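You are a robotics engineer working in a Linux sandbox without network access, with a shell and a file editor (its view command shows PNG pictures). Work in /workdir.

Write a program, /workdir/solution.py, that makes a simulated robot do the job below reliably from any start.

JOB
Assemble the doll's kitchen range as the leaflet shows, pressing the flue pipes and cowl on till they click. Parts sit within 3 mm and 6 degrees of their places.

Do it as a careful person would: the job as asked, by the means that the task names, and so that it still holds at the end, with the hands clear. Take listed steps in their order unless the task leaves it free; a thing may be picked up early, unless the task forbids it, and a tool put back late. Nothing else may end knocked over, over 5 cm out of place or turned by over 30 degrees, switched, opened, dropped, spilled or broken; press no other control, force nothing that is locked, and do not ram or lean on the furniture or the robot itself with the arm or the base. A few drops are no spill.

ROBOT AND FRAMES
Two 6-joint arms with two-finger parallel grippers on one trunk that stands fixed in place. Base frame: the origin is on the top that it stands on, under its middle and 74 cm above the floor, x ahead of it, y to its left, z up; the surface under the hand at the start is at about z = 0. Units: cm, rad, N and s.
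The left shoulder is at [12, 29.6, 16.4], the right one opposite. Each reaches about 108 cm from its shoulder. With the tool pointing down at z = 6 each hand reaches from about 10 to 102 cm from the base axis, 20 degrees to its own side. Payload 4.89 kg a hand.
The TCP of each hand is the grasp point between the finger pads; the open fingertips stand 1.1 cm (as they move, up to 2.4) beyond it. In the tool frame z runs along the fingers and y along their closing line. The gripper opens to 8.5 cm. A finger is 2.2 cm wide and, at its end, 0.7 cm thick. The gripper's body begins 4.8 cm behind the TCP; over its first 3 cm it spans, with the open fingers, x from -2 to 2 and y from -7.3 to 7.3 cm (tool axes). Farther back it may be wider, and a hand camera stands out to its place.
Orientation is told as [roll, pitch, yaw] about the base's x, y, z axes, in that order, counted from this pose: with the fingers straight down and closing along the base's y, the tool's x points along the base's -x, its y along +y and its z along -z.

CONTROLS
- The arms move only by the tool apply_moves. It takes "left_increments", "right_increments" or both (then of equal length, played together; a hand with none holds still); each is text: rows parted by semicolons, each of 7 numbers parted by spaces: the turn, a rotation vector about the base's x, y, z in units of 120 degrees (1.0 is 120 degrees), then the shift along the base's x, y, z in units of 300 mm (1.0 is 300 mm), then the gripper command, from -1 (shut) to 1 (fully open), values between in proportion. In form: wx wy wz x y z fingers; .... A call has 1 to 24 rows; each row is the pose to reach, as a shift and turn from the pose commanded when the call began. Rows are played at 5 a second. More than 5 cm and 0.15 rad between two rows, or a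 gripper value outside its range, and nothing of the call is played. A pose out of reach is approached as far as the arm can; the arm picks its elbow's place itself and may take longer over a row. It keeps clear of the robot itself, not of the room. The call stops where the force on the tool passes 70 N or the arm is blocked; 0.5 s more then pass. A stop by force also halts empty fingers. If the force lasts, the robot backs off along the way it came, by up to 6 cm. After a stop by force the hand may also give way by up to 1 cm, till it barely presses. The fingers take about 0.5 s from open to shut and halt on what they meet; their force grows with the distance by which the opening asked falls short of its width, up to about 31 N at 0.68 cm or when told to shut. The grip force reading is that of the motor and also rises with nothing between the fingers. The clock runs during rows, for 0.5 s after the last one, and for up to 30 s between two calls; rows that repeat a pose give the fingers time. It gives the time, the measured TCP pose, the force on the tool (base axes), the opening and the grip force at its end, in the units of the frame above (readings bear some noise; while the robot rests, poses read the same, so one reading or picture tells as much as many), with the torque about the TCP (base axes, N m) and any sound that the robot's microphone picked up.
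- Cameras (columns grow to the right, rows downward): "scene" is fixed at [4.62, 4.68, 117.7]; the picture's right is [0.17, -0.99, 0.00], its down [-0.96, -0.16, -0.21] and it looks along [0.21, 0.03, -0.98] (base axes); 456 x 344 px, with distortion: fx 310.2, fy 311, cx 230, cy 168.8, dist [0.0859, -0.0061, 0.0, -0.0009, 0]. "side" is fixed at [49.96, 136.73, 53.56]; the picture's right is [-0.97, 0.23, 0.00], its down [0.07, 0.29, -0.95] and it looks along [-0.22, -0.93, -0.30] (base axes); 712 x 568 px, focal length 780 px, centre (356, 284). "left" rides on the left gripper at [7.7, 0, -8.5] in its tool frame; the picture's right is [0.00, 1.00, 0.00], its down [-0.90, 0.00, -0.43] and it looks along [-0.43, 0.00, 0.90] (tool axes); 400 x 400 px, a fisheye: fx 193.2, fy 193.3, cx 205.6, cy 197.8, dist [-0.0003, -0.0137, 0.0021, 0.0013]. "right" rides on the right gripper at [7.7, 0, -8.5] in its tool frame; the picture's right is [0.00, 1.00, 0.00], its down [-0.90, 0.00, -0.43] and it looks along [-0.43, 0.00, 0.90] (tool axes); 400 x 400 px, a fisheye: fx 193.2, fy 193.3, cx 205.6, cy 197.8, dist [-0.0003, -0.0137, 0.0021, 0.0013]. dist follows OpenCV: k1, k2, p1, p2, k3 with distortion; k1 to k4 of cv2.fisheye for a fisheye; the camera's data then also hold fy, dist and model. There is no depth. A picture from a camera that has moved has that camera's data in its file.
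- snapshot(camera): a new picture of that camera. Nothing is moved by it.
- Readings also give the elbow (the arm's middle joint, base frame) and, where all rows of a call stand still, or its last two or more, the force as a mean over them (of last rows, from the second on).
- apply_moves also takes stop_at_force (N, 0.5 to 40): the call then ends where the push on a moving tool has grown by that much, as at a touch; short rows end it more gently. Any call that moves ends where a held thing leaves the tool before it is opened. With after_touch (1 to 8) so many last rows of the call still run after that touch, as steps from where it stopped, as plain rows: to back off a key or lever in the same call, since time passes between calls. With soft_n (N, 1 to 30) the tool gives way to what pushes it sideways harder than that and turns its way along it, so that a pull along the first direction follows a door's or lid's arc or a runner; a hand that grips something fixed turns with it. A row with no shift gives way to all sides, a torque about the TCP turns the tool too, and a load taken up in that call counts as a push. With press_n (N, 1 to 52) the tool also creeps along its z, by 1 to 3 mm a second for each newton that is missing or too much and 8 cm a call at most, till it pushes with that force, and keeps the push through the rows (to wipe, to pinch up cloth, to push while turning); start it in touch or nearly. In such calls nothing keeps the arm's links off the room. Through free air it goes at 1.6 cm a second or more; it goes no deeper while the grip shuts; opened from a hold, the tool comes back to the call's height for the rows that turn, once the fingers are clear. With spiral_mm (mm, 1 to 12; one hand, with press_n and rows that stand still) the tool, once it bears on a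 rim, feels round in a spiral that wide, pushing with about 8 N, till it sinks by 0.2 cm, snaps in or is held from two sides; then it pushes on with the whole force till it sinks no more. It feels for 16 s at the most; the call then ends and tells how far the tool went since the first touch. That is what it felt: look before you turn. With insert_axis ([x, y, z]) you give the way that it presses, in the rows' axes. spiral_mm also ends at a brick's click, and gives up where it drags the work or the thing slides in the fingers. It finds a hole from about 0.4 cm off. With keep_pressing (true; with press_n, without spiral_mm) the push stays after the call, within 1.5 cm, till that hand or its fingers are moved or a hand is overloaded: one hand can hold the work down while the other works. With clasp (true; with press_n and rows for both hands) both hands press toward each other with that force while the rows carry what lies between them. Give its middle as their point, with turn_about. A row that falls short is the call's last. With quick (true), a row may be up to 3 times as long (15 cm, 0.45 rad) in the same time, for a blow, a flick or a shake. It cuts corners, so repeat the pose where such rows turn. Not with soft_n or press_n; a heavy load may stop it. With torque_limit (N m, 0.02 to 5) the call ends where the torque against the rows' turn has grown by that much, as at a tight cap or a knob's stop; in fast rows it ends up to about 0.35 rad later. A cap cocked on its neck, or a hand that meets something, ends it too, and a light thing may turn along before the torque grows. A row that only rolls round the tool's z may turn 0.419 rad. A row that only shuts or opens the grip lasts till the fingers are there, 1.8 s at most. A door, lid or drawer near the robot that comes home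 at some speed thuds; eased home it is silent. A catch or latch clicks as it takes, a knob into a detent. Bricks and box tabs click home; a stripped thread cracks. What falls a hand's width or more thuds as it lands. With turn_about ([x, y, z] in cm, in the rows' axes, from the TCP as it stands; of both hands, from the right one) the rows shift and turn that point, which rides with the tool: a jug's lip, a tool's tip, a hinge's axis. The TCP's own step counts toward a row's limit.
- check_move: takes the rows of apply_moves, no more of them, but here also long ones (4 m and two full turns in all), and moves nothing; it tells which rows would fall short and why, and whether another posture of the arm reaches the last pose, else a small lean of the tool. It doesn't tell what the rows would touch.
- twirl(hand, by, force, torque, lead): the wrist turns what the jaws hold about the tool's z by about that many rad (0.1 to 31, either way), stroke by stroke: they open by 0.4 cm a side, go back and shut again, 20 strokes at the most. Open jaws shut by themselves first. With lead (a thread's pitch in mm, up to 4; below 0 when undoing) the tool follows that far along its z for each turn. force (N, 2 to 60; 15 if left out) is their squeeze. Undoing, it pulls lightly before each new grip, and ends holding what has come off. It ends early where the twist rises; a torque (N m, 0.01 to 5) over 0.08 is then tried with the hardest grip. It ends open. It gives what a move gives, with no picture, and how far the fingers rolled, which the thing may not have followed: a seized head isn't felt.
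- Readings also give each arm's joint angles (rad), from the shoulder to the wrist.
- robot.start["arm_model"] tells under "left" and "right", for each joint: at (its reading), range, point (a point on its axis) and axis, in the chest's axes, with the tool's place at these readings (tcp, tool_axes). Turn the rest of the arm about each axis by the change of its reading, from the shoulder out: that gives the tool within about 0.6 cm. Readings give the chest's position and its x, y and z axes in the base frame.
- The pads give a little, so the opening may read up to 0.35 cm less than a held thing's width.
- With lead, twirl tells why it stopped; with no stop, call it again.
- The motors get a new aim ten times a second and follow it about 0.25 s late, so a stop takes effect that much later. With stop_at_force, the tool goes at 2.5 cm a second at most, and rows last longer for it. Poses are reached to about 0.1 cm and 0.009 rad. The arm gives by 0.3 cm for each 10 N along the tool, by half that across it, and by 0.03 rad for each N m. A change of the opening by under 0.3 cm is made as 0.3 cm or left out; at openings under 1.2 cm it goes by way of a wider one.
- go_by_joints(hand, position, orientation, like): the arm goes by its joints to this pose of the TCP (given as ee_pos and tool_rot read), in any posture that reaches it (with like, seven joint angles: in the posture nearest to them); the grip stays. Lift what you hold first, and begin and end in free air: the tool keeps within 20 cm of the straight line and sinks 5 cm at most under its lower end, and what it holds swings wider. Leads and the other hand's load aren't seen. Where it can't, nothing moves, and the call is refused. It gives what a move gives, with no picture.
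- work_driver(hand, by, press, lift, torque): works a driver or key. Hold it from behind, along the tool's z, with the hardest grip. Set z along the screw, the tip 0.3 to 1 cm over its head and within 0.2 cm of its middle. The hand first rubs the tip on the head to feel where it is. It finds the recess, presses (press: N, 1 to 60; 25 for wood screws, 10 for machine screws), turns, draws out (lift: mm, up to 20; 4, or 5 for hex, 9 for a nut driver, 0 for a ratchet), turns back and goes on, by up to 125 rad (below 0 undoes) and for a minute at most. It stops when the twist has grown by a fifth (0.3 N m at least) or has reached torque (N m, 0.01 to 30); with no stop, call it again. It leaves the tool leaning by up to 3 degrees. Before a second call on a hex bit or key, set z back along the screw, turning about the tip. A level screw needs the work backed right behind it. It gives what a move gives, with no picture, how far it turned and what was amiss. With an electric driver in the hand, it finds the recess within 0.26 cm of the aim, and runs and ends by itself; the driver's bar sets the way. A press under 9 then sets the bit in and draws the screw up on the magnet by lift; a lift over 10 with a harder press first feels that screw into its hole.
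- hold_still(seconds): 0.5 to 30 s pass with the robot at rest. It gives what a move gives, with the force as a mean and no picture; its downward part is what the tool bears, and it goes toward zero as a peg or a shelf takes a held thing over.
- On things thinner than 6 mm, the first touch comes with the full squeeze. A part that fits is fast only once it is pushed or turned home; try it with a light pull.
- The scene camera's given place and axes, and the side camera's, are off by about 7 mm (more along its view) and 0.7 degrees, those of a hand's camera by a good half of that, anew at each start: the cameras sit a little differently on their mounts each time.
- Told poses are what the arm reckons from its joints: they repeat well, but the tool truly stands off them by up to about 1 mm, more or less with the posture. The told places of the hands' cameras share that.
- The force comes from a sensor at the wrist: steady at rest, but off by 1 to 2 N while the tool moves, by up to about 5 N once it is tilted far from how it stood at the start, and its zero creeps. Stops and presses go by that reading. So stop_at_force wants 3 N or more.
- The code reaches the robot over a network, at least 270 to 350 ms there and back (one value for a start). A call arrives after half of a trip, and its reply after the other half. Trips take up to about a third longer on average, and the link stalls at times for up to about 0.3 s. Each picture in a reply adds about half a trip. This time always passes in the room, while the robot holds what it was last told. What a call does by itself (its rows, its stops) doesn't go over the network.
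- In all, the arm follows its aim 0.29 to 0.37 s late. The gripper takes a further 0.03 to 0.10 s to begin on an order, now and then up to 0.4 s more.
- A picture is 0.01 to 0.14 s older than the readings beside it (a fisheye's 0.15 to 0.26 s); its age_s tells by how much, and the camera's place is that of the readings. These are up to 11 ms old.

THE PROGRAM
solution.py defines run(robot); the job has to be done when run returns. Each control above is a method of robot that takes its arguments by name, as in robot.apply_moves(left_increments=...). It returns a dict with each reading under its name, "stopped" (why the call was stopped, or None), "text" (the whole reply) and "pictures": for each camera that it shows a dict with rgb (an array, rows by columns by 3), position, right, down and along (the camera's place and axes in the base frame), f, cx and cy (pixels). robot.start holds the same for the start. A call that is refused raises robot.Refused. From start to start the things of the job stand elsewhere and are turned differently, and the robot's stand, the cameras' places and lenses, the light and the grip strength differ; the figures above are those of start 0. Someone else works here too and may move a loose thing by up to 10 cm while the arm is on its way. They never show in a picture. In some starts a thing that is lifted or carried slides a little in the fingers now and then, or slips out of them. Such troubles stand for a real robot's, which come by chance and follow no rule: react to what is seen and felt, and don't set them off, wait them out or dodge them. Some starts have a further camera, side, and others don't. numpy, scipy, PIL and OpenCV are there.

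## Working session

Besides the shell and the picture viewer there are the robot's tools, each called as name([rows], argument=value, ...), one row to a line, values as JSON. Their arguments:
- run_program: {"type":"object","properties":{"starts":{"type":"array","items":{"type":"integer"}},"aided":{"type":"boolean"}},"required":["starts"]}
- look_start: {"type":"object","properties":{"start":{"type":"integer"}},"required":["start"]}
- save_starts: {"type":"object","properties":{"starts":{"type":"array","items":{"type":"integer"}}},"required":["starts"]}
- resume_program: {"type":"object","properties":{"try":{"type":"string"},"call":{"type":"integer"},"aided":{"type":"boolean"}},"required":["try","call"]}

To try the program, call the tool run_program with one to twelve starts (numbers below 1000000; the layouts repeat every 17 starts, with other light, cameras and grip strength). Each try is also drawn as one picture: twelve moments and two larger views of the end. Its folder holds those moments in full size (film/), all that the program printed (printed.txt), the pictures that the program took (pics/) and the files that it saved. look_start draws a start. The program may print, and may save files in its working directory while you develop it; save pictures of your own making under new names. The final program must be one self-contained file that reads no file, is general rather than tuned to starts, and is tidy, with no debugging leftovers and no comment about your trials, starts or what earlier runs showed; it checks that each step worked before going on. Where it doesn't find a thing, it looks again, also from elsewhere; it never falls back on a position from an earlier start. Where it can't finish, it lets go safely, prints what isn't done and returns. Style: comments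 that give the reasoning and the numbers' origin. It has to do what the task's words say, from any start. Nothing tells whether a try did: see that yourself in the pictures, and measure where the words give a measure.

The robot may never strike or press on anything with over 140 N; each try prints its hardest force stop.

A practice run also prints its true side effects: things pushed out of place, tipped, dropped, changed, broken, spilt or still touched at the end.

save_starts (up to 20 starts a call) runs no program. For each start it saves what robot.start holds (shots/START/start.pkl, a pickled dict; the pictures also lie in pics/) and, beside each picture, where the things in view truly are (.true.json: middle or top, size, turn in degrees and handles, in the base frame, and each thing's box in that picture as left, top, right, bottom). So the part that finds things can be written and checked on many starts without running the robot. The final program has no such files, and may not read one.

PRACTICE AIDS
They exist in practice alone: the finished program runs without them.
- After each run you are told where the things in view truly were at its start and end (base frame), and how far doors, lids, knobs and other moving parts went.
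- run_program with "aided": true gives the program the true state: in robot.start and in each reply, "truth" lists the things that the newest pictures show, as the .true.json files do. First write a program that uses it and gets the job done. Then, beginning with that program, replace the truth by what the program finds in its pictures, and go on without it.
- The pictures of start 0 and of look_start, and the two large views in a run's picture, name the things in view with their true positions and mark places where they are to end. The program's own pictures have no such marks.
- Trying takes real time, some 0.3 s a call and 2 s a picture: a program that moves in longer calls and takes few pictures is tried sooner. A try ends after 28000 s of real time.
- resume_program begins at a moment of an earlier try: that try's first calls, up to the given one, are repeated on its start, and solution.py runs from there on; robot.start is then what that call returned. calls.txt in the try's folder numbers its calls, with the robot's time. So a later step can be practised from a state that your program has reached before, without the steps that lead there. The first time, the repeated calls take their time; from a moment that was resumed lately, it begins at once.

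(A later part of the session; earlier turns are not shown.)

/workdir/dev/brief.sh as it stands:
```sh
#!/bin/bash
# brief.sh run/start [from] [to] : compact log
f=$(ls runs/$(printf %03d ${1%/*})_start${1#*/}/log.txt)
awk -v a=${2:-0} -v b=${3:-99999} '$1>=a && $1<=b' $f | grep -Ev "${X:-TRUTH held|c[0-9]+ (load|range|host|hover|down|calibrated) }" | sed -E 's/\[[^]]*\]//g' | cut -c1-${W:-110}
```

View /tmp/a.png

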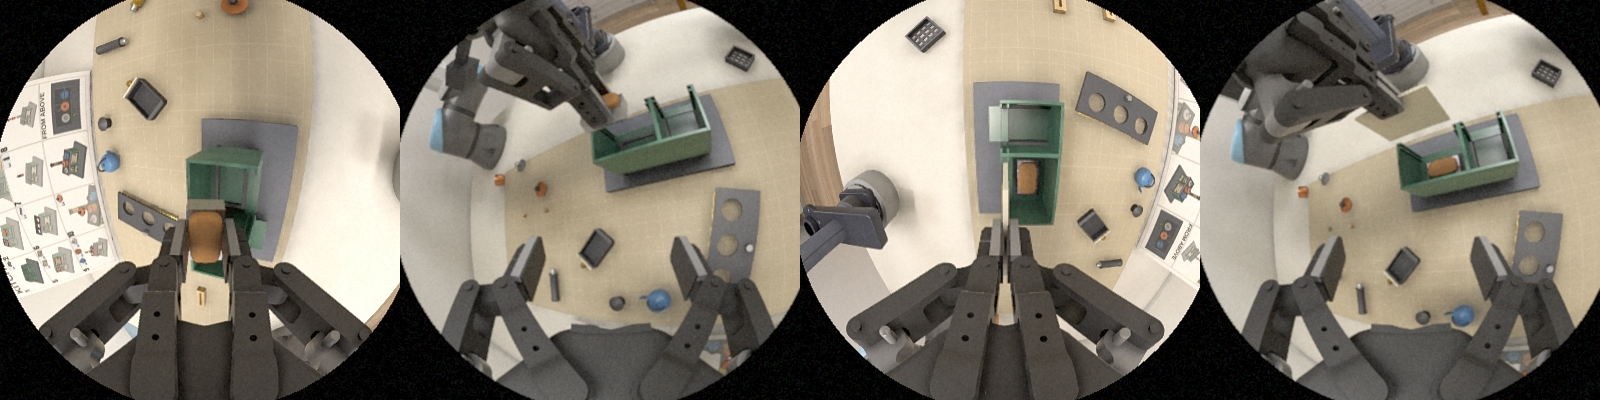

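run_program(starts=[51,52,54,58,59,61,64,67,70,74,77,80], aided=true)

```text
start 51: the program ran to its end; ended at 2119 s after 1089 calls; force stops 0; side effects: none; picture: runs/020_start51/film.png
truly, at the start (base frame, cm): fire grate middle [18.4, 20.5, 1.6], turned 178.0 degrees; glowing coal heap middle [22.4, 37.9, 1.8], turned -165.0 degrees; loaf tin middle [2.7, 26.9, 1.1], turned 163.0 degrees; ash pan middle [28.0, 25.8, 1.8], turned 50.0 degrees; fire door panel middle [38.4, 39.8, 1.3], turned -114.0 degrees; oven door panel middle [37.0, 32.0, 3.7], turned -90.0 degrees; hob plate middle [39.1, 19.5, 1.9], turned -90.0 degrees; hotplate cover middle [10.4, -16.1, 1.1], turned 139.0 degrees; stew pot middle [23.2, -30.3, 2.2], turned 165.0 degrees; stew pot lid middle [9.9, 10.8, 1.0], turned -76.0 degrees; tiny kettle middle [43.6, 5.9, 3.0], turned -128.0 degrees; long flue pipe middle [38.9, -2.9, 1.7], turned -162.0 degrees; brass flue pipe middle [34.6, -16.3, 1.7], turned -116.0 degrees; flue cowl middle [41.4, -13.8, 2.0], turned -12.0 degrees; range leaflet middle [61.4, 2.4, 13.3], turned -90.0 degrees; beige project board middle [33.5, 7.0, 1.1], turned -90.0 degrees
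truly, at the end (base frame, cm): fire grate middle [25.7, 10.7, 6.2], turned 0.0 degrees; glowing coal heap middle [25.8, 10.7, 6.7], turned 165.0 degrees; loaf tin middle [25.8, 4.6, 4.8], turned 89.0 degrees; ash pan middle [24.5, 10.6, 4.6], turned -90.0 degrees; fire door panel middle [22.7, 10.7, 7.4], turned -90.0 degrees; oven door panel middle [22.7, 4.5, 6.5], turned -90.0 degrees; hob plate middle [25.5, 7.0, 9.8], turned -90.0 degrees; hotplate cover middle [24.9, 11.1, 10.6], turned 155.0 degrees; stew pot middle [24.8, 7.0, 10.8], turned -83.0 degrees; stew pot lid middle [24.8, 7.0, 12.8], turned -61.0 degrees; tiny kettle middle [24.9, 2.5, 11.6], turned -89.0 degrees; long flue pipe middle [27.4, 7.0, 13.0], turned 22.0 degrees; brass flue pipe middle [27.4, 7.0, 17.0], turned -102.0 degrees; flue cowl middle [27.4, 7.0, 19.0], turned 21.0 degrees

start 52: the program ran to its end; ended at 1747 s after 892 calls; force stops 0; side effects: none; picture: runs/020_start52/film.png
truly, at the start (base frame, cm): fire grate middle [17.6, 17.1, 1.6], turned -61.0 degrees; glowing coal heap middle [18.5, 31.2, 1.8], turned -117.0 degrees; loaf tin middle [24.5, 19.7, 2.0], turned -163.0 degrees; ash pan middle [37.0, 0.8, 1.8], turned -28.0 degrees; fire door panel middle [44.5, 23.3, 1.3], turned 32.0 degrees; oven door panel middle [37.0, 27.0, 3.7], turned -90.0 degrees; hob plate middle [39.1, 14.5, 1.9], turned -90.0 degrees; hotplate cover middle [8.9, 8.5, 1.1], turned 109.0 degrees; stew pot middle [24.2, -24.1, 2.2], turned -55.0 degrees; stew pot lid middle [16.1, -30.9, 1.2], turned 63.0 degrees; tiny kettle middle [27.6, -18.5, 3.0], turned 19.0 degrees; long flue pipe middle [44.0, -8.9, 1.7], turned -144.0 degrees; brass flue pipe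 middle [33.4, -22.6, 1.7], turned 138.0 degrees; flue cowl middle [43.5, -2.9, 2.0], turned 80.0 degrees; range leaflet middle [61.5, 6.0, 13.3], turned -90.0 degrees; beige project board middle [33.5, 2.0, 1.1], turned -90.0 degrees
truly, at the end (base frame, cm): fire grate middle [25.4, 5.7, 6.2], turned 90.0 degrees; glowing coal heap middle [25.5, 5.8, 6.7], turned -36.0 degrees; loaf tin middle [25.4, -0.3, 4.8], turned 90.0 degrees; ash pan middle [24.2, 5.7, 4.6], turned -90.0 degrees; fire door panel middle [22.4, 5.7, 7.4], turned -90.0 degrees; oven door panel middle [22.3, -0.4, 6.5], turned -90.0 degrees; hob plate middle [25.1, 2.0, 9.8], turned -90.0 degrees; hotplate cover middle [24.5, 6.1, 10.6], turned 92.0 degrees; stew pot middle [24.4, 2.0, 10.8], turned 88.0 degrees; stew pot lid middle [24.4, 2.0, 12.5], turned -162.0 degrees; tiny kettle middle [24.5, -2.4, 11.6], turned -90.0 degrees; long flue pipe middle [27.0, 2.0, 13.0], turned 100.0 degrees; brass flue pipe middle [27.0, 2.0, 17.0], turned -115.0 degrees; flue cowl middle [27.0, 2.0, 19.0], turned 95.0 degrees

start 54: the program ran to its end; ended at 2723 s after 1312 calls; force stops 0; side effects: none; picture: runs/020_start54/film.png
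truly, at the start (base frame, cm): fire grate middle [12.0, 24.6, 0.7], turned 39.0 degrees; glowing coal heap middle [21.7, 47.9, 0.9], turned -129.0 degrees; loaf tin middle [9.4, 16.9, 1.1], turned 34.0 degrees; ash pan middle [37.8, -5.3, 1.8], turned 45.0 degrees; fire door panel middle [41.3, 32.9, 1.3], turned -165.0 degrees; oven door panel middle [37.0, 32.0, 3.7], turned -90.0 degrees; hob plate middle [38.9, 13.8, 1.9], turned -15.0 degrees; hotplate cover middle [18.5, -23.6, 2.0], turned 37.0 degrees; stew pot middle [19.5, -33.1, 1.7], turned -56.0 degrees; stew pot lid middle [25.8, -16.5, 1.9], turned 34.0 degrees; tiny kettle middle [44.8, 3.7, 3.0], turned -111.0 degrees; long flue pipe middle [43.7, -14.6, 1.7], turned 84.0 degrees; brass flue pipe middle [39.2, -21.1, 1.7], turned 153.0 degrees; flue cowl middle [45.6, -2.1, 2.0], turned 99.0 degrees; range leaflet middle [61.0, 8.4, 13.3], turned -92.0 degrees; beige project board middle [33.5, 7.0, 1.1], turned -90.0 degrees
truly, at the end (base frame, cm): fire grate middle [25.6, 10.7, 6.2], turned 90.0 degrees; glowing coal heap middle [25.6, 10.7, 6.7], turned -22.0 degrees; loaf tin middle [25.6, 4.7, 4.8], turned 89.0 degrees; ash pan middle [24.3, 10.7, 4.6], turned -90.0 degrees; fire door panel middle [22.5, 10.7, 7.4], turned -90.0 degrees; oven door panel middle [22.5, 4.7, 6.5], turned -90.0 degrees; hob plate middle [25.3, 7.0, 9.8], turned -90.0 degrees; hotplate cover middle [24.7, 11.1, 10.6], turned 64.0 degrees; stew pot middle [24.6, 7.0, 10.8], turned 90.0 degrees; stew pot lid middle [24.6, 7.0, 12.5], turned -76.0 degrees; tiny kettle middle [24.7, 2.4, 11.6], turned -89.0 degrees; long flue pipe middle [27.2, 7.0, 13.0], turned 67.0 degrees; brass flue pipe middle [27.2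, 7.0, 17.0], turned 23.0 degrees; flue cowl middle [27.2, 7.0, 19.0], turned 114.0 degrees

start 58: the program ran to its end; ended at 2869 s after 1381 calls; force stops 0; side effects: none; picture: runs/020_start58/film.png
truly, at the start (base frame, cm): fire grate middle [16.0, 31.5, 1.2], turned -32.0 degrees; glowing coal heap middle [24.1, 9.9, 1.8], turned 85.0 degrees; loaf tin middle [14.5, 11.7, 1.2], turned -68.0 degrees; ash pan middle [36.4, 4.2, 1.8], turned 112.0 degrees; fire door panel middle [36.0, 30.0, 1.3], turned 50.0 degrees; oven door panel middle [37.0, 22.0, 3.7], turned -90.0 degrees; hob plate middle [41.2, -6.7, 1.9], turned 31.0 degrees; hotplate cover middle [8.4, 0.6, 1.1], turned 120.0 degrees; stew pot middle [24.6, -15.6, 2.2], turned -24.0 degrees; stew pot lid middle [19.2, -32.1, 1.9], turned 47.0 degrees; tiny kettle middle [36.6, -16.4, 3.0], turned -101.0 degrees; long flue pipe middle [33.1, -24.1, 1.7], turned 134.0 degrees; brass flue pipe middle [36.6, -36.2, 1.7], turned 161.0 degrees; flue cowl middle [43.2, -15.9, 2.0], turned -173.0 degrees; range leaflet middle [60.2, -3.0, 13.3], turned -90.0 degrees; beige project board middle [33.5, -3.0, 1.1], turned -90.0 degrees
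truly, at the end (base frame, cm): glowing coal heap middle [25.5, 0.7, 6.7], turned 9.0 degrees; loaf tin middle [25.4, -5.5, 4.8], turned 92.0 degrees; ash pan middle [24.2, 0.7, 4.6], turned -90.0 degrees; fire door panel middle [22.4, 0.7, 7.4], turned -90.0 degrees; oven door panel middle [22.3, -5.4, 6.5], turned -90.0 degrees; hob plate middle [25.2, -3.1, 9.8], turned -90.0 degrees; hotplate cover middle [24.6, 1.0, 10.6], turned -136.0 degrees; stew pot middle [24.5, -3.0, 10.8], turned -92.0 degrees; stew pot lid middle [24.4, -3.0, 12.5], turned -172.0 degrees; tiny kettle middle [24.5, -7.5, 11.6], turned -91.0 degrees; long flue pipe middle [27.1, -3.1, 13.0], turned -169.0 degrees; brass flue pipe middle [27.1, -3.1, 17.0], turned 23.0 degrees; flue cowl middle [27.1, -3.1, 19.0], turned -158.0 degrees

start 59: the program ran to its end; ended at 2137 s after 1085 calls; force stops 0; side effects: none; picture: runs/020_start59/film.png
truly, at the start (base frame, cm): fire grate middle [16.2, 20.1, 1.3], turned 128.0 degrees; glowing coal heap middle [18.1, 25.9, 1.8], turned 179.0 degrees; loaf tin middle [27.2, 22.6, 2.0], turned -55.0 degrees; ash pan middle [28.5, 4.1, 1.8], turned 115.0 degrees; fire door panel middle [32.6, 15.7, 1.3], turned 121.0 degrees; oven door panel middle [37.0, 12.0, 3.7], turned -90.0 degrees; hob plate middle [40.2, -6.7, 1.9], turned 93.0 degrees; hotplate cover middle [7.0, -13.2, 1.1], turned 131.0 degrees; stew pot middle [20.0, -31.9, 2.2], turned -46.0 degrees; stew pot lid middle [13.0, -19.3, 1.0], turned -15.0 degrees; tiny kettle middle [29.6, -32.7, 3.0], turned 8.0 degrees; long flue pipe middle [38.0, -26.8, 1.7], turned 132.0 degrees; brass flue pipe middle [38.2, -47.5, 1.7], turned 114.0 degrees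; flue cowl middle [46.4, -17.5, 2.0], turned 113.0 degrees; range leaflet middle [60.4, -16.8, 13.3], turned -92.0 degrees; beige project board middle [33.5, -13.0, 1.1], turned -90.0 degrees
truly, at the end (base frame, cm): fire grate middle [25.5, -9.3, 6.2], turned 0.0 degrees; glowing coal heap middle [25.5, -9.3, 6.7], turned -127.0 degrees; loaf tin middle [25.3, -15.3, 4.8], turned -90.0 degrees; ash pan middle [24.2, -9.3, 4.6], turned -90.0 degrees; fire door panel middle [22.3, -9.3, 7.4], turned -90.0 degrees; oven door panel middle [22.4, -15.4, 6.5], turned -90.0 degrees; hob plate middle [25.2, -13.0, 9.8], turned -90.0 degrees; hotplate cover middle [24.5, -8.9, 10.6], turned 116.0 degrees; stew pot middle [24.5, -13.0, 10.8], turned 90.0 degrees; stew pot lid middle [24.5, -13.0, 12.5], turned 135.0 degrees; tiny kettle middle [24.5, -17.6, 11.6], turned -90.0 degrees; long flue pipe middle [27.1, -13.0, 13.0], turned 24.0 degrees; brass flue pipe middle [27.1, -13.0, 17.0], turned 22.0 degrees; flue cowl middle [27.1, -13.0, 19.0], turned 144.0 degrees; range leaflet middle [60.4, -16.8, 13.3], turned -92.0 degrees

start 61: the program ran to its end; ended at 3514 s after 1843 calls; force stops 4, the hardest at 89 N; side effects: none; picture: runs/020_start61/film.png
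truly, at the start (base frame, cm): fire grate middle [11.0, 11.6, 0.7], turned 104.0 degrees; glowing coal heap middle [6.2, 24.6, 0.9], turned 39.0 degrees; loaf tin middle [20.1, 36.3, 2.0], turned -166.0 degrees; ash pan middle [38.8, 23.7, 1.8], turned 90.0 degrees; fire door panel middle [46.2, 31.8, 1.3], turned 67.0 degrees; oven door panel middle [37.0, 32.0, 3.7], turned -90.0 degrees; hob plate middle [41.4, 1.1, 1.9], turned -64.0 degrees; hotplate cover middle [23.0, -11.6, 2.0], turned 8.0 degrees; stew pot middle [21.3, -30.1, 2.2], turned -105.0 degrees; stew pot lid middle [12.4, -5.5, 1.0], turned 55.0 degrees; tiny kettle middle [43.1, -14.9, 3.0], turned 7.0 degrees; long flue pipe middle [45.8, -10.1, 1.7], turned -139.0 degrees; brass flue pipe middle [36.6, -19.7, 1.7], turned 139.0 degrees; flue cowl middle [32.9, 13.3, 2.0], turned -7.0 degrees; range leaflet middle [60.9, 4.9, 13.3], turned -90.0 degrees
truly, at the end (base frame, cm): fire grate middle [26.9, 10.8, 6.2], turned 178.0 degrees; glowing coal heap middle [26.8, 10.9, 6.7], turned -15.0 degrees; loaf tin middle [26.6, 5.0, 4.8], turned 87.0 degrees; ash pan middle [24.1, 11.0, 4.1], turned 88.0 degrees; fire door panel middle [23.9, 11.0, 7.4], turned -93.0 degrees; oven door panel middle [23.7, 4.9, 6.5], turned -92.0 degrees; hob plate middle [14.1, 5.4, 1.5], turned -59.0 degrees; hotplate cover middle [11.4, 8.6, 1.9], turned 177.0 degrees; stew pot middle [13.4, 5.2, 2.4], turned 124.0 degrees; stew pot lid middle [27.8, 6.8, 7.7], turned 37.0 degrees; tiny kettle middle [26.3, 5.4, 7.0], turned 157.0 degrees; long flue pipe middle [15.6, 6.6, 4.6], turned -100.0 degrees; brass flue pipe middle [15.5, 6.9, 8.6], turned -66.0 degrees; flue cowl middle [15.4, 7.0, 10.6], turned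 93.0 degrees
FAILED ash pan Stuck("the ash pan can't be taken")
FAILED kettle Stuck('the kettle was not found')
FAILED lid Trouble('the lid was not gripped')

start 64: the program ran to its end; ended at 2296 s after 1170 calls; force stops 0; side effects: none; picture: runs/020_start64/film.png
truly, at the start (base frame, cm): fire grate middle [10.7, 24.3, 0.7], turned -169.0 degrees; glowing coal heap middle [10.6, 2.2, 0.9], turned -153.0 degrees; loaf tin middle [24.8, 30.0, 2.0], turned -136.0 degrees; ash pan middle [41.0, 19.7, 1.8], turned -85.0 degrees; fire door panel middle [47.8, 25.8, 1.3], turned 31.0 degrees; oven door panel middle [37.0, 27.0, 3.7], turned -90.0 degrees; hob plate middle [38.4, -4.1, 1.9], turned -154.0 degrees; hotplate cover middle [26.2, -25.3, 2.0], turned 84.0 degrees; stew pot middle [17.7, -21.1, 2.2], turned 122.0 degrees; stew pot lid middle [20.0, -30.9, 1.9], turned -136.0 degrees; tiny kettle middle [45.5, 13.2, 3.0], turned -42.0 degrees; long flue pipe middle [33.8, -16.6, 1.7], turned -147.0 degrees; brass flue pipe middle [37.7, -20.5, 1.7], turned 157.0 degrees; flue cowl middle [26.2, -16.9, 2.0], turned 29.0 degrees; range leaflet middle [60.6, 0.9, 13.3], turned -88.0 degrees; beige project board middle [33.5, 2.0, 1.1], turned -90.0 degrees
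truly, at the end (base frame, cm): fire grate middle [25.4, 5.7, 6.2], turned -180.0 degrees; glowing coal heap middle [25.3, 5.7, 6.7], turned -171.0 degrees; loaf tin middle [25.4, -0.5, 4.8], turned 92.0 degrees; ash pan middle [24.2, 5.7, 4.6], turned -90.0 degrees; fire door panel middle [22.3, 5.7, 7.4], turned -90.0 degrees; oven door panel middle [22.3, -0.4, 6.5], turned -90.0 degrees; hob plate middle [25.1, 2.0, 9.8], turned -90.0 degrees; hotplate cover middle [24.4, 6.2, 10.6], turned -97.0 degrees; stew pot middle [24.4, 2.0, 10.8], turned -87.0 degrees; stew pot lid middle [24.5, 2.0, 12.5], turned 28.0 degrees; tiny kettle middle [24.3, -2.5, 11.6], turned -90.0 degrees; long flue pipe middle [27.0, 2.0, 13.0], turned 145.0 degrees; brass flue pipe middle [27.0, 2.0, 17.0], turned 106.0 degrees; flue cowl middle [27.0, 2.0, 19.0], turned 35.0 degrees

start 67: the program ran to its end; ended at 5102 s after 2783 calls; force stops 3, the hardest at 90 N; side effects: none; picture: runs/020_start67/film.png
truly, at the start (base frame, cm): fire grate middle [8.3, 6.0, 0.7], turned 51.0 degrees; glowing coal heap middle [5.0, 23.8, 0.9], turned -21.0 degrees; loaf tin middle [10.1, 27.3, 1.1], turned -89.0 degrees; ash pan middle [30.1, 22.0, 1.8], turned -90.0 degrees; fire door panel middle [38.1, 38.3, 1.3], turned -23.0 degrees; oven door panel middle [37.0, 32.0, 3.7], turned -90.0 degrees; hob plate middle [39.1, 19.5, 1.9], turned -90.0 degrees; hotplate cover middle [19.8, -33.0, 1.5], turned 147.0 degrees; stew pot middle [16.1, -21.7, 1.6], turned -61.0 degrees; stew pot lid middle [26.3, -28.9, 1.9], turned 26.0 degrees; tiny kettle middle [43.4, -2.0, 3.0], turned 41.0 degrees; long flue pipe middle [26.9, -6.7, 1.7], turned -107.0 degrees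; brass flue pipe middle [41.5, -18.1, 1.7], turned 130.0 degrees; flue cowl middle [39.5, 5.7, 2.0], turned 70.0 degrees; range leaflet middle [60.7, 4.9, 13.3], turned -88.0 degrees
truly, at the end (base frame, cm): fire grate middle [25.6, 10.8, 6.2], turned -90.0 degrees; glowing coal heap middle [25.6, 10.9, 6.7], turned -80.0 degrees; loaf tin middle [25.6, 4.7, 4.8], turned -90.0 degrees; ash pan middle [24.3, 10.9, 4.6], turned -90.0 degrees; fire door panel middle [22.5, 10.8, 7.4], turned -90.0 degrees; oven door panel middle [22.5, 4.7, 6.5], turned -90.0 degrees; hob plate middle [32.7, -0.9, 2.3], turned -94.0 degrees; hotplate cover middle [39.2, 7.5, 1.9], turned 118.0 degrees; stew pot middle [37.4, -1.0, 2.4], turned -118.0 degrees; stew pot lid middle [24.5, 7.1, 6.8], turned -164.0 degrees; tiny kettle middle [25.0, 4.0, 7.2], turned 141.0 degrees; long flue pipe middle [34.8, -3.5, 1.8], turned 43.0 degrees; brass flue pipe middle [37.5, -6.4, 2.0], turned 43.0 degrees; flue cowl middle [38.9, -7.8, 2.0], turned 49.0 degrees
FAILED kettle Stuck('the kettle was not found')
FAILED lid Trouble('the fingers met something on their way to the lid')

start 70: the program ran to its end; ended at 2755 s after 1428 calls; force stops 1, the hardest at 75 N; side effects: none; picture: runs/020_start70/film.png
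truly, at the start (base frame, cm): fire grate middle [3.8, 16.7, 0.7], turned 1.0 degrees; glowing coal heap middle [3.7, 27.9, 0.9], turned -34.0 degrees; loaf tin middle [25.6, 43.1, 2.0], turned 144.0 degrees; ash pan middle [33.4, -7.0, 1.8], turned 134.0 degrees; fire door panel middle [41.3, 35.0, 1.3], turned -123.0 degrees; oven door panel middle [37.0, 32.0, 3.7], turned -90.0 degrees; hob plate middle [39.2, 5.5, 1.9], turned -98.0 degrees; hotplate cover middle [11.0, -3.6, 1.1], turned -121.0 degrees; stew pot middle [4.4, -26.6, 1.3], turned 98.0 degrees; stew pot lid middle [25.6, -6.1, 1.9], turned 165.0 degrees; tiny kettle middle [46.4, -14.3, 3.0], turned 171.0 degrees; long flue pipe middle [45.8, -3.9, 1.7], turned -123.0 degrees; brass flue pipe middle [36.5, -23.5, 1.7], turned 126.0 degrees; flue cowl middle [39.2, -13.6, 2.0], turned -95.0 degrees; range leaflet middle [60.5, 9.8, 13.3], turned -92.0 degrees; beige project board middle [33.5, 7.0, 1.1], turned -90.0 degrees
truly, at the end (base frame, cm): fire grate middle [25.7, 10.7, 6.2], turned 90.0 degrees; glowing coal heap middle [25.6, 10.7, 6.7], turned -18.0 degrees; loaf tin middle [25.5, 4.5, 4.8], turned -90.0 degrees; ash pan middle [24.2, 10.7, 4.6], turned -90.0 degrees; fire door panel middle [22.4, 10.6, 7.4], turned -90.0 degrees; oven door panel middle [22.4, 4.5, 6.5], turned -90.0 degrees; hob plate middle [25.2, 6.9, 9.8], turned -91.0 degrees; hotplate cover middle [24.6, 11.0, 10.6], turned -57.0 degrees; stew pot middle [24.4, 6.9, 10.8], turned -92.0 degrees; stew pot lid middle [24.4, 7.0, 12.5], turned 47.0 degrees; tiny kettle middle [24.4, 2.4, 11.7], turned -87.0 degrees; long flue pipe middle [27.1, 6.9, 13.0], turned -29.0 degrees; brass flue pipe middle [27.1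, 6.9, 17.0], turned -23.0 degrees; flue cowl middle [27.1, 6.9, 19.0], turned -80.0 degrees

start 74: the program ran to its end; ended at 2425 s after 1216 calls; force stops 0; side effects: none; picture: runs/020_start74/film.png
truly, at the start (base frame, cm): fire grate middle [22.6, 41.5, 1.6], turned -24.0 degrees; glowing coal heap middle [24.8, 34.4, 1.8], turned -156.0 degrees; loaf tin middle [1.9, 29.9, 1.1], turned -71.0 degrees; ash pan middle [33.0, 6.7, 1.8], turned 173.0 degrees; fire door panel middle [44.4, 31.8, 1.3], turned -80.0 degrees; oven door panel middle [37.0, 32.0, 3.7], turned -90.0 degrees; hob plate middle [44.0, 17.5, 1.9], turned -99.0 degrees; hotplate cover middle [3.1, -14.3, 1.1], turned -128.0 degrees; stew pot middle [18.3, -16.5, 2.2], turned -34.0 degrees; stew pot lid middle [16.6, -6.1, 1.5], turned -85.0 degrees; tiny kettle middle [45.7, -12.9, 3.0], turned -29.0 degrees; long flue pipe middle [27.8, -8.3, 1.7], turned -162.0 degrees; brass flue pipe middle [35.7, -20.6, 1.7], turned -124.0 degrees; flue cowl middle [43.5, -4.8, 2.0], turned -13.0 degrees; range leaflet middle [60.4, 5.9, 13.3], turned -90.0 degrees; beige project board middle [33.5, 7.0, 1.1], turned -90.0 degrees
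truly, at the end (base frame, cm): fire grate middle [25.5, 10.7, 6.2], turned 90.0 degrees; glowing coal heap middle [25.4, 10.7, 6.7], turned -163.0 degrees; loaf tin middle [25.4, 4.7, 4.8], turned -88.0 degrees; ash pan middle [24.2, 10.7, 4.6], turned -90.0 degrees; fire door panel middle [22.3, 10.7, 7.4], turned -90.0 degrees; oven door panel middle [22.4, 4.6, 6.5], turned -90.0 degrees; hob plate middle [25.1, 7.1, 9.8], turned -90.0 degrees; hotplate cover middle [24.3, 11.1, 10.6], turned -128.0 degrees; stew pot middle [24.5, 7.1, 10.8], turned 90.0 degrees; stew pot lid middle [24.4, 7.1, 12.5], turned 142.0 degrees; tiny kettle middle [24.4, 2.6, 11.6], turned -91.0 degrees; long flue pipe middle [27.0, 7.1, 13.0], turned -17.0 degrees; brass flue pipe middle [27.0, 7.1, 17.0], turned 23.0 degrees; flue cowl middle [27.0, 7.1, 19.0], turned 1.0 degrees

start 77: the program ran to its end; ended at 2470 s after 1211 calls; force stops 0; side effects: none; picture: runs/020_start77/film.png
truly, at the start (base frame, cm): fire grate middle [20.1, 37.2, 1.3], turned 139.0 degrees; glowing coal heap middle [16.3, 11.1, 1.3], turned 99.0 degrees; loaf tin middle [8.8, -0.1, 1.1], turned -140.0 degrees; ash pan middle [34.0, 13.6, 1.8], turned -52.0 degrees; fire door panel middle [27.0, 26.5, 1.3], turned -108.0 degrees; oven door panel middle [37.0, 22.0, 3.7], turned -90.0 degrees; hob plate middle [40.8, 1.6, 1.9], turned 4.0 degrees; hotplate cover middle [21.8, -23.5, 2.0], turned -70.0 degrees; stew pot middle [13.5, -18.3, 1.3], turned 127.0 degrees; stew pot lid middle [14.6, -28.4, 1.0], turned 106.0 degrees; tiny kettle middle [40.1, -21.2, 3.0], turned -149.0 degrees; long flue pipe middle [46.7, -10.8, 1.7], turned 90.0 degrees; brass flue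 pipe middle [28.7, -28.6, 1.7], turned -140.0 degrees; flue cowl middle [46.9, -6.8, 2.0], turned -23.0 degrees; range leaflet middle [60.4, -4.3, 13.3], turned -91.0 degrees
truly, at the end (base frame, cm): fire grate middle [25.5, 0.6, 6.2], turned -90.0 degrees; glowing coal heap middle [25.4, 0.7, 6.7], turned -61.0 degrees; loaf tin middle [25.4, -5.4, 4.8], turned -92.0 degrees; ash pan middle [24.2, 0.7, 4.6], turned -90.0 degrees; fire door panel middle [22.4, 0.7, 7.4], turned -91.0 degrees; oven door panel middle [22.4, -5.4, 6.5], turned -91.0 degrees; hob plate middle [25.2, -3.0, 9.8], turned -90.0 degrees; hotplate cover middle [24.4, 1.1, 10.6], turned -23.0 degrees; stew pot middle [24.4, -3.1, 10.8], turned -91.0 degrees; stew pot lid middle [24.4, -3.0, 12.5], turned -134.0 degrees; tiny kettle middle [24.5, -7.6, 11.6], turned -90.0 degrees; long flue pipe middle [27.1, -3.1, 13.0], turned 66.0 degrees; brass flue pipe middle [27.1, -3.1, 17.0], turned 16.0 degrees; flue cowl middle [27.1, -3.1, 19.0], turned -9.0 degrees

start 80: the program ran to its end; ended at 3346 s after 2141 calls; force stops 14, the hardest at 84 N; side effects: none; picture: runs/020_start80/film.png
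truly, at the start (base frame, cm): fire grate middle [19.9, 33.8, 1.6], turned -123.0 degrees; glowing coal heap middle [25.4, 23.3, 1.8], turned 151.0 degrees; loaf tin middle [19.1, 24.9, 2.0], turned -4.0 degrees; ash pan middle [30.1, 12.0, 1.8], turned -90.0 degrees; fire door panel middle [41.7, 24.5, 1.3], turned -115.0 degrees; oven door panel middle [37.0, 22.0, 3.7], turned -90.0 degrees; hob plate middle [39.1, 9.5, 1.9], turned -90.0 degrees; hotplate cover middle [13.9, -7.1, 1.1], turned 97.0 degrees; stew pot middle [12.7, -16.3, 1.3], turned -41.0 degrees; stew pot lid middle [21.2, -27.1, 1.9], turned -25.0 degrees; tiny kettle middle [36.9, -2.7, 3.0], turned 87.0 degrees; long flue pipe middle [31.8, -10.0, 1.7], turned 149.0 degrees; brass flue pipe middle [27.4, -29.1, 1.7], turned 100.0 degrees; flue cowl middle [39.9, -14.4, 2.0], turned 138.0 degrees; range leaflet middle [61.4, -4.3, 13.3], turned -90.0 degrees; beige project board middle [33.5, -3.0, 1.1], turned -90.0 degrees
truly, at the end (base frame, cm): fire grate middle [28.0, 1.3, 7.6], turned 176.0 degrees; glowing coal heap middle [24.9, 14.5, 1.8], turned 113.0 degrees; loaf tin middle [26.2, -4.8, 4.8], turned -92.0 degrees; ash pan middle [25.3, 1.4, 4.6], turned -93.0 degrees; fire door panel middle [23.5, 1.4, 7.4], turned -93.0 degrees; oven door panel middle [23.1, -4.6, 6.5], turned -92.0 degrees; hob plate middle [24.5, -2.1, 10.1], turned -77.0 degrees; hotplate cover middle [13.9, -7.1, 1.1], turned 97.0 degrees; stew pot middle [12.7, -16.3, 1.3], turned -41.0 degrees; stew pot lid middle [21.3, -27.0, 1.9], turned -25.0 degrees; tiny kettle middle [37.0, -2.6, 3.0], turned 87.0 degrees; long flue pipe middle [31.9, -9.9, 1.7], turned 149.0 degrees; brass flue pipe middle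 [27.5, -29.0, 1.7], turned 100.0 degrees; flue cowl middle [40.0, -14.3, 2.0], turned 138.0 degrees
FAILED grate Trouble('stopped in row 2 (right hand): the force on the tool passed its limit at 82 N (the readings
FAILED coal Trouble('the left arm fell short')
FAILED hob Stuck('the hob was not found')
```

```bash
cd /workdir; cp -r src dev/src_020; for s in 51 52 54 58 59 61 64 67 70 74 77 80; do echo -n "$s: "; grep -E 'DONE|FAILED|cpu' runs/020_start$s/log.txt | sed -E 's/^ *[0-9]+ p[0-9]+ c[0-9]+ //; s/DONE //; s/\.[0-9]+//; s/FAILED ([a-z ]+) [A-Z].*/!\1/' | tr '\n' ',' ; echo; done; cat runs/020_*/log.txt | grep trouble | sed -E 's/^ *[0-9]+ p[0-9]+ c[0-9]+ trouble //; s/stopped in row [0-9]+ \(\w+ hand\): //' | cut -c1-45 | sed -E 's/[0-9]+ N.*//' | sort | uniq -c | sort -rn | head -40
```

```text
51: grate 118,loaf tin 147,coal 125,ash pan 155,oven door 81,fire door 173,hob 76,long pipe 105,brass pipe 89,cowl 79,pot 256,cover 86,kettle 124,lid 364,end; cpu 211,
52: grate 115,loaf tin 85,coal 172,ash pan 105,oven door 99,fire door 203,hob 76,long pipe 98,brass pipe 140,cowl 105,pot 114,cover 86,kettle 105,lid 110,end; cpu 197,
54: grate 327,loaf tin 110,coal 237,ash pan 111,oven door 111,fire door 145,hob 81,long pipe 113,brass pipe 140,cowl 83,pot 203,cover 88,kettle 395,lid 441,end; cpu 337,
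58: grate 171,loaf tin 473,coal 165,ash pan 115,oven door 112,fire door 255,hob 84,long pipe 129,brass pipe 151,cowl 84,pot 639,cover 95,kettle 102,lid 155,end; cpu 292,
59: grate 118,loaf tin 261,coal 284,ash pan 167,oven door 152,fire door 179,hob 88,long pipe 142,brass pipe 146,cowl 58,pot 118,cover 82,kettle 107,lid 103,end; cpu 216,
61: grate 230,loaf tin 107,coal 172,!ash pan,oven door 144,fire door 168,hob 79,long pipe 114,brass pipe 151,cowl 86,pot 113,cover 79,!kettle,!lid,end; cpu 495,
64: grate 165,loaf tin 87,coal 186,ash pan 314,oven door 90,fire door 175,hob 84,long pipe 92,brass pipe 93,cowl 88,pot 403,cover 91,kettle 205,lid 88,end; cpu 234,
67: grate 161,loaf tin 88,coal 171,ash pan 101,oven door 77,fire door 227,hob 79,long pipe 143,brass pipe 148,cowl 89,pot 471,cover 148,!kettle,!lid,end; cpu 503,
70: grate 165,loaf tin 92,coal 182,ash pan 151,oven door 85,fire door 213,hob 286,long pipe 156,brass pipe 144,cowl 81,pot 258,cover 99,kettle 490,lid 217,end; cpu 349,
74: grate 171,loaf tin 177,coal 147,ash pan 220,oven door 78,fire door 230,hob 231,long pipe 140,brass pipe 207,cowl 81,pot 337,cover 85,kettle 97,lid 85,end; cpu 287,
77: grate 190,loaf tin 520,coal 222,ash pan 109,oven door 81,fire door 197,hob 80,long pipe 124,brass pipe 130,cowl 91,pot 153,cover 85,kettle 263,lid 89,end; cpu 282,
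80: !grate,loaf tin 92,!coal,ash pan 144,oven door 83,fire door 214,!hob,end; cpu 398,
     18 the lid is no longer there
     14 the held thing left the tool; the commanded p
     13 the left arm fell short
      9 the fingers met something on their way to the
      8 the kettle did not go in
      6 the kettle was not found
      5 the lid was not gripped
      4 the force on the tool passed its limit at 82 
      3 the hob was not found
      3 the force on the tool passed its limit at 81 
      3 the force on the tool passed its limit at 80 
      3 the force on the tool passed its limit at 74 
      3 the ash pan can't be taken
      2 the pot did not go in
      2 the loaf tin did not go in
      2 the lid did not go in
      2 the hob did not go in
      2 the force on the tool passed its limit at 83 
      2 the force on the tool passed its limit at 71 
      2 the coal did not go in
      1 the kettle was not gripped
      1 the grate was not gripped
      1 the grate is no longer there
      1 the force on the tool passed its limit at 90 
      1 the force on the tool passed its limit at 89 
      1 the force on the tool passed its limit at 84 
      1 the force on the tool passed its limit at 75 
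      1 the force on the tool passed its limit at 70 
      1 the coal is no longer there
```

```bash
cd /workdir; N=20 ./py dev/part.py 20 grate 80 | cut -c1-230; N=6 ./py dev/part.py 20 "hob" 61 67 | cut -c1-260;  N=16 ./py dev/part.py 20 "ash pan" 61 | cut -c1-230
```

```text
80:
  150 p24 c83 right False (-1.9 0 1.0) 1.0 14.5 15.0 w0.27 down 
  208 p27 c114 right True (-1.9 0 1.0) 0.3 0.9 0.0 w0.27 !p28 the held thing left the to rub False 1.01 0.37 SEAT (1.81 0.16 1.45) yaw 172.00 tilt 90 chk 0.21  !p30 the force on the tool pass !p30 the force on the tool pass !p30 t
61:
  1321 p107 c679 left True (0 0 0.8) 1.0 1.0 0.0 w5.80 0.05 SEAT (0.07 0.03 -0.02) yaw -94.00 tilt 0 chk 0.75  DONE hob 79.40
67:
  949 p73 c501 left True (0 0 0.8) 1.0 0.8 0.0 w5.80 -0.00 SEAT (-0.05 0.03 -0.01) yaw -90.00 tilt 0 chk 0.81  DONE hob 79.20
61:
  640 p66 c336 right True (0 0 1.0) 0.6 0.8 0.0 w3.43 !p67 the held thing left the to insp?p68 search near ash pan 
  685 p71 c363 right True (0 0 1.0) 0.0 12.4 15.0 w3.43 !p72 the held thing left the to 
  713 p74 c382 left True (0 0 1.0) 0.0 13.5 15.0 w3.43 SLID(p77) 2.58 2.74 2.67 1.84 push True 0.71 (0.60 SEAT (-1.87 -0.02 -0.48) yaw 90.00 tilt 180 chk 0.26  push True 0.28 (-1.30 SEAT (-0.22 -0.10 -0.47) yaw 86.00 tilt 180 SEAT
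```

```bash
cd /workdir; W=150 X='c[0-9]+ (range|host|calibrated) ' dev/brief.sh 20/80 200 420 | head -30; echo; W=150 X='c[0-9]+ (range|host|calibrated|load) ' dev/brief.sh 20/61 636 1000 | head -60
```

```text
 208 p27 c114 inspect grate 0.72 (0.07 1.15)
 208 p27 c114 move grate right True (-1.95 0 1.00) 0.30 0.90 0.00
 214 p28 c119 hover 0.80 0.75 
 226 p28 c125 down False  (-0.10 -0.30 0.40)
 227 p28 c126 shut 0.27 0.30 (-0.10 -0.20 0.40)
 234 p28 c130 STOP stopped in row 15 (right hand): the held thing left the tool; the commanded pose is now the measured one
 234 p28 c130 trouble stopped in row 15 (right hand): the held thing left the tool; the commanded pose is now the measured one
 265 p28 c142 rub False 1.01 0.37
 277 p30 c152    TRUTH seat (1.81 0.16 1.45) yaw 172.00 tilt 90
 277 p30 c152 check grate 0.21  0.22 
 288 p30 c157 STOP stopped in row 2 (right hand): the force on the tool passed its limit at 74 N (the readings are from after the stop); the commanded
 288 p30 c157 trouble stopped in row 2 (right hand): the force on the tool passed its limit at 74 N (the readings are from after the stop); the comman
 295 p30 c163 STOP stopped in row 2 (right hand): the force on the tool passed its limit at 81 N (the readings are from after the stop); the commanded
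 295 p30 c163 trouble stopped in row 2 (right hand): the force on the tool passed its limit at 81 N (the readings are from after the stop); the comman
 303 p30 c169 STOP stopped in row 2 (right hand): the force on the tool passed its limit at 83 N (the readings are from after the stop); the commanded
 303 p30 c169 trouble stopped in row 2 (right hand): the force on the tool passed its limit at 83 N (the readings are from after the stop); the comman
 310 p30 c175 STOP stopped in row 2 (right hand): the force on the tool passed its limit at 82 N (the readings are from after the stop); the commanded
 310 p30 c175 trouble stopped in row 2 (right hand): the force on the tool passed its limit at 82 N (the readings are from after the stop); the comman
 317 p30 c181 STOP stopped in row 2 (right hand): the force on the tool passed its limit at 82 N (the readings are from after the stop); the commanded
 317 p30 c181 trouble stopped in row 2 (right hand): the force on the tool passed its limit at 82 N (the readings are from after the stop); the comman
 325 p30 c187 STOP stopped in row 2 (right hand): the force on the tool passed its limit at 81 N (the readings are from after the stop); the commanded
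 325 p30 c187 trouble stopped in row 2 (right hand): the force on the tool passed its limit at 81 N (the readings are from after the stop); the comman
 332 p30 c193 STOP stopped in row 2 (right hand): the force on the tool passed its limit at 81 N (the readings are from after the stop); the commanded
 332 p30 c193 trouble stopped in row 2 (right hand): the force on the tool passed its limit at 81 N (the readings are from after the stop); the comman
 340 p30 c199 STOP stopped in row 2 (right hand): the force on the tool passed its limit at 82 N (the readings are from after the stop); the commanded
 340 p30 c199 trouble stopped in row 2 (right hand): the force on the tool passed its limit at 82 N (the readings are from after the stop); the comman
 347 p30 c205 STOP stopped in row 2 (right hand): the force on the tool passed its limit at 80 N (the readings are from after the stop); the commanded
 347 p30 c205 trouble stopped in row 2 (right hand): the force on the tool passed its limit at 80 N (the readings are from after the stop); the comman
 375 p30 c218 rub True 0.59 0.15
 383 p31 c225    TRUTH seat (1.81 0.38 1.45) yaw 173.00 tilt 90

 640 p66 c336 inspect ash pan 0.70 (0.01 0.34)
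 640 p66 c336 move ash pan right True (0 0 1.00) 0.60 0.81 0.00
 645 p67 c339 hover 0.79 0.57 
 657 p67 c345 down False  (0.20 -0.10 1.30)
 658 p67 c346 shut 3.43 3.44 (-0.10 0.10 1.00)
 663 p67 c350 STOP stopped in row 5 (right hand): the held thing left the tool; the commanded pose is now the measured one
 663 p67 c350 trouble stopped in row 5 (right hand): the held thing left the tool; the commanded pose is now the measured one
 668 p68 c354 inspect ash pan 0.00 False
 674 p70 c360 search near ash pan True
 685 p71 c363 inspect ash pan 0.68 (0.26 1.56)
 685 p71 c363 move ash pan right True (0 0 1.00) 0.00 12.41 15.00
 688 p72 c366 hover 0.77 0.53 
 700 p72 c372 down False  (0.50 0.10 0.70)
 701 p72 c373 shut 3.43 3.44 (0.50 0.30 0.80)
 704 p72 c375 STOP stopped in row 8 (right hand): the held thing left the tool; the commanded pose is now the measured one
 704 p72 c375 trouble stopped in row 8 (right hand): the held thing left the tool; the commanded pose is now the measured one
 708 p73 c379 inspect ash pan 0.65 (0.68 2.74)
 713 p74 c382 inspect ash pan 0.66 (0.35 2.19)
 713 p74 c382 move ash pan left True (0 0 1.00) 0.00 13.53 15.00
 740 p75 c392 hover 0.67 0.66 
 751 p75 c398 down False  (-0.30 0.60 -0.20)
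 753 p75 c399 shut 3.43 3.44 (-0.30 0.70 0.20)
 766 p76 c405    TRUTH held (-0.01 -0.06 -0.27) tool (-0.08 0.06 0.26) tilt 178 0
 787 p77 c412 side 1 0.45  0.58  SLID
 797 p77 c417 probe (0.00 0.00 0.08) True 2.58   (-0.10 -1.10 1.70) 3.43
 798 p78 c419    TRUTH held (0.02 -0.02 -0.41) tool (-0.06 0.01 0.41) tilt 179 0
 807 p78 c424 probe (0.00 -0.10 0.08) True 2.74   (-0.90 -0.10 -0.20) 3.43
 808 p79 c426    TRUTH held (0.04 0.01 -0.40) tool (-0.04 -0.01 0.40) tilt 179 0
 822 p80 c430 side 1 0.51  0.54  
 832 p80 c435 probe (0.00 0.10 0.08) True 2.67   (-1.00 -0.80 -0.90) 3.43
 834 p81 c437    TRUTH held (0.00 -0.04 -0.46) tool (-0.08 0.04 0.45) tilt 179 0
 843 p81 c442 probe (0.00 0.00 -0.09) True 1.84   (0.30 -1.00 2.50) 3.43
 875 p81 c459 press 0.07 (-2.30 -0.20 2.20) 0 0.00
 877 p81 c460 press 0.30 (-2.20 1.00 2.30) 0 0.00
 879 p81 c461 press 0.47 (-5.30 -0.60 2.70) 0 0.00
 881 p81 c462 press 0.69 (-5.80 1.00 3.40) 0 0.00
 883 p81 c463 press 0.87 (-5.00 -0.50 2.70) 0 0.00
 884 p81 c464 press 0.98 (-5.60 0.80 3.50) 0 0.00
 886 p81 c465 press 1.22 (-5.20 0.60 3.50) 0 0.00
 888 p81 c466 press 1.43 (-7.10 1.50 6.50) 0 0.00
 889 p81 c467 push True 0.71 (0.60 0.20 2.80)
 903 p83 c477    TRUTH seat (-1.87 -0.02 -0.48) yaw 90.00 tilt 180
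 903 p83 c477 check ash pan 0.26  0.22 
 920 p83 c486 press 0.21 (-0.20 -0.60 0.30) 0 0.00
 922 p83 c487 press 0.43 (-0.30 -0.80 0.30) 0 0.00
 923 p83 c488 press 0.48 (-6.30 0.50 1.70) 0 0.00
 925 p83 c489 press 0.62 (-6.30 1.50 2.10) 0 0.00
 926 p83 c490 press 0.86 (-6.70 0.40 2.20) 0 0.00
 928 p83 c491 press 1.04 (-7.20 0.50 2.60) 0 0.00
 929 p83 c492 press 1.22 (-6.60 0.50 1.40) 0 0.00
 931 p83 c493 press 1.41 (-6.90 0.30 2.20) 0 0.00
 932 p83 c494 push True 0.28 (-1.30 -0.40 -0.90)
 942 p84 c501    TRUTH seat (-0.22 -0.10 -0.47) yaw 86.00 tilt 180
 947 p85 c504    TRUTH seat (-0.22 -0.10 -0.47) yaw 86.00 tilt 180
 947 p85 c504 check ash pan 0.26  0.25 
 958 p86 c508 inspect ash pan 0.64 (0.25 1.59)
 958 p86 c508 trouble the ash pan can't be taken
 968 p87 c513 inspect ash pan 0.48 (0.16 5.13)
 968 p87 c513 trouble the ash pan can't be taken
```

```bash
cd /workdir; N=20 ./py dev/part.py 20 kettle 61 67 54 70 77 64 | cut -c1-330
```

```text
54:
  1890 p131 c912 right True (0 0 1.4) 0.0 1.8 0.0 w3.19 SLID(p134) 0.97 1.14 SLID(p137) 0.85 0.77 0.75 0.76 0.43 0.77 0.41 0.80 0.63 !p148 the kettle did not go in down 
  2179 p151 c1054 right True (0 0 1.4) 0.3 1.0 0.0 w3.19 0.10 SEAT (-0.05 -0.05 0.08) yaw -90.00 tilt 0 SEAT (-0.05 -0.05 0.08) yaw -90.00 tilt 0 SEAT (-0.05 -0.05 0.08) yaw -90.00 tilt 0 chk 0.64  DONE kettle 395.20
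61:
  1954 p153 c1011 right True (0 0 1.4) 0.0 1.9 0.0 w3.20 SLID(p156) 0.42 0.65 0.67 0.67 0.30 0.72 0.69 0.73 0.72 !p168 the kettle did not go in down 
  2197 p171 c1136 right True (0 0 1.4) 0.3 1.0 0.0 w3.20 0.26 -0.01 SEAT (-0.23 0.12 0.08) yaw -94.00 tilt 0 SEAT (-0.23 0.12 0.08) yaw -94.00 tilt 0 SEAT (-0.23 0.12 0.08) yaw -94.00 tilt 0 chk 0.65  
  2305 p182 c1197 left True (0 0 1.4) 0.3 2.5 0.0 w3.20 SLID(p185) !p185 the force on the tool pass down 
  2416 p189 c1256 left True (0 0 1.4) 0.6 9.7 0.0 !p190 the fingers met something  
  2452 p194 c1281 left True (0 0 1.4) 0.6 12.4 0.0 w2.81 SLID(p197) !p197 the force on the tool pass down insp?p198 search near kettle True 
  2566 p204 c1343 left True (0 0 1.4) 1.0 0.2 0.0 w3.20 SLID(p207) 1.20 1.14 SLID(p210) !p210 the force on the tool pass !p210 the force on the tool pass down 
  2704 p213 c1420 right True (0 0 3.8) 2.5 2.0 0.0 w0.41 SLID(p216) -0.20 SEAT (0.52 3.66 -4.52) yaw 142.00 tilt 113 SEAT (0.52 3.66 -4.52) yaw 142.00 tilt 113 SEAT (0.52 3.66 -4.52) yaw 142.00 tilt 113 chk 0.35  insp?p221 search near kettle False search all (kettle) !p237 the kettle was not found search all (kettle) !p251 the k
64:
  2006 p147 c1027 right True (0 0 1.4) 0.0 0.5 0.0 w3.20 SLID(p150) 0.11 SEAT (-0.12 0.16 0.08) yaw -97.00 tilt 0 SEAT (-0.12 0.16 0.08) yaw -97.00 tilt 0 SEAT (-0.12 0.16 0.08) yaw -97.00 tilt 0 chk 0.71  
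  2109 p157 c1081 right True (0 0 1.4) 0.3 2.2 0.0 w3.20 SLID(p160) 0.14 SEAT (-0.15 0.16 0.08) yaw -90.00 tilt 0 SEAT (-0.15 0.16 0.08) yaw -90.00 tilt 0 SEAT (-0.15 0.16 0.08) yaw -90.00 tilt 0 chk 0.71  DONE kettle 205.60
67:
  2037 p154 c1073 right True (0 0 1.4) 0.0 1.0 0.0 w3.19 0.02 SEAT (0.10 -0.01 0.08) yaw -89.00 tilt 0 SEAT (0.10 -0.01 0.08) yaw -89.00 tilt 0 SEAT (0.10 -0.01 0.08) yaw -89.00 tilt 0 chk 0.61  
  2133 p164 c1127 right True (0 0 1.4) 0.3 3.3 0.0 w3.19 0.68 0.70 SLID(p170) 0.22 0.58 0.59 SLID(p174) 0.60 0.62 0.72 0.73 0.38 0.73 0.61 0.74 !p182 the kettle did not go in down 
  2414 p185 c1280 left True (0 0 1.4) 0.3 3.9 0.0 w3.19 SLID(p188) !p188 the force on the tool pass down 
  2517 p192 c1336 left True (0 0 1.4) 0.6 2.8 0.0 w2.71 !p193 the kettle was not gripped 
  2556 p197 c1362 left True (0 0 1.4) 0.6 10.0 0.0 w3.00 SLID(p200) 0.36 0.39 0.33 0.38 0.35 0.39 0.31 0.38 0.41 !p212 the kettle did not go in down 
  2777 p215 c1484 left True (0 0 1.4) 0.3 18.9 15.0 w3.00 SLID(p218) 0.85 1.19 1.07 1.22 1.08 1.13 0.86 1.01 1.15 SLID(p230) 0.98 0.90 0.91 0.93 !p233 the kettle did not go in down 
  3025 p237 c1636 right True (0 0 3.8) 3.5 53.0 45.0 !p238 the force on the tool pass insp?p239 search near kettle True 
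  3089 p244 c1671 right True (0 0 1.4) 1.3 0.3 0.0 w3.36 SLID(p247) 0.89 0.86 0.91 0.86 0.86 0.85 0.85 0.89 0.92 !p259 the kettle did not go in down 
  3354 p263 c1803 right False (0 0 1.4) 1.6 0.2 0.0 w2.83 down 
  3429 p269 c1839 right False (0 0 1.4) 1.3 40.0 53.9 w3.17 down 
  3494 p274 c1875 left True (0 0 1.4) 0.6 1.1 0.0 w3.19 0.52 0.49 0.51 0.50 0.49 0.48 0.53 0.50 0.56 !p289 the kettle did not go in down 
  3739 p292 c2001 left True (0 0 1.4) 0.9 0.5 0.0 w3.17 SLID(p295) 0.61 0.44 SLID(p298) 0.53 0.46 0.49 SLID(p302)  pop !p302 the force on the tool pass down 
  3938 p305 c2100 left True (0 0 1.4) 0.3 15.1 15.0 w3.29 -0.28 SEAT (1.21 3.32 -4.82) yaw 165.00 tilt 129 SEAT (1.21 3.32 -4.82) yaw 165.00 tilt 129 SEAT (1.21 3.32 -4.82) yaw 165.00 tilt 129 chk 0.37  insp?p314 search near kettle False search all (kettle) !p330 the kettle was not found search all (kettle) !p344 the kettle was 
70:
  2048 p154 c1059 right True (0 0 1.4) 0.0 0.8 0.0 w3.19 SLID(p157) 0.10 SEAT (0.08 0.06 0.08) yaw -82.00 tilt 0 SEAT (0.08 0.06 0.08) yaw -82.00 tilt 0 SEAT (0.08 0.06 0.08) yaw -82.00 tilt 0 chk 0.60  
  2149 p164 c1114 right True (0 0 1.4) 0.3 3.0 0.0 w3.19 SLID(p167) 0.80 0.80 SLID(p170) 0.49 0.51 0.51 0.54 0.27 0.54 0.25 0.54 0.57 !p181 the kettle did not go in down 
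  2424 p185 c1259 left True (0 0 1.4) 0.3 2.9 0.0 w3.15 SLID(p188) -0.15 SEAT (-0.14 -0.05 0.18) yaw -88.00 tilt 10 SEAT (-0.14 -0.05 0.18) yaw -88.00 tilt 10 SEAT (-0.14 -0.05 0.18) yaw -88.00 tilt 10 chk 0.58  DONE kettle 490.40
77:
  2118 p147 c1040 right True (0 0 1.4) 0.0 1.3 0.0 w3.21 SLID(p150) 0.24 0.17 SEAT (-0.13 -0.01 0.08) yaw -89.00 tilt 0 SEAT (-0.13 -0.01 0.08) yaw -89.00 tilt 0 SEAT (-0.13 -0.01 0.08) yaw -89.00 tilt 0 chk 0.59  
  2232 p158 c1100 right True (0 0 1.4) 0.3 3.5 0.0 w3.21 SLID(p161) 0.79 0.81 SLID(p164) 0.17 SEAT (0.04 0.08 0.08) yaw -90.00 tilt 0 SEAT (0.04 0.08 0.08) yaw -90.00 tilt 0 SEAT (0.04 0.08 0.08) yaw -90.00 tilt 0 chk 0.59  DONE kettle 263.80
```

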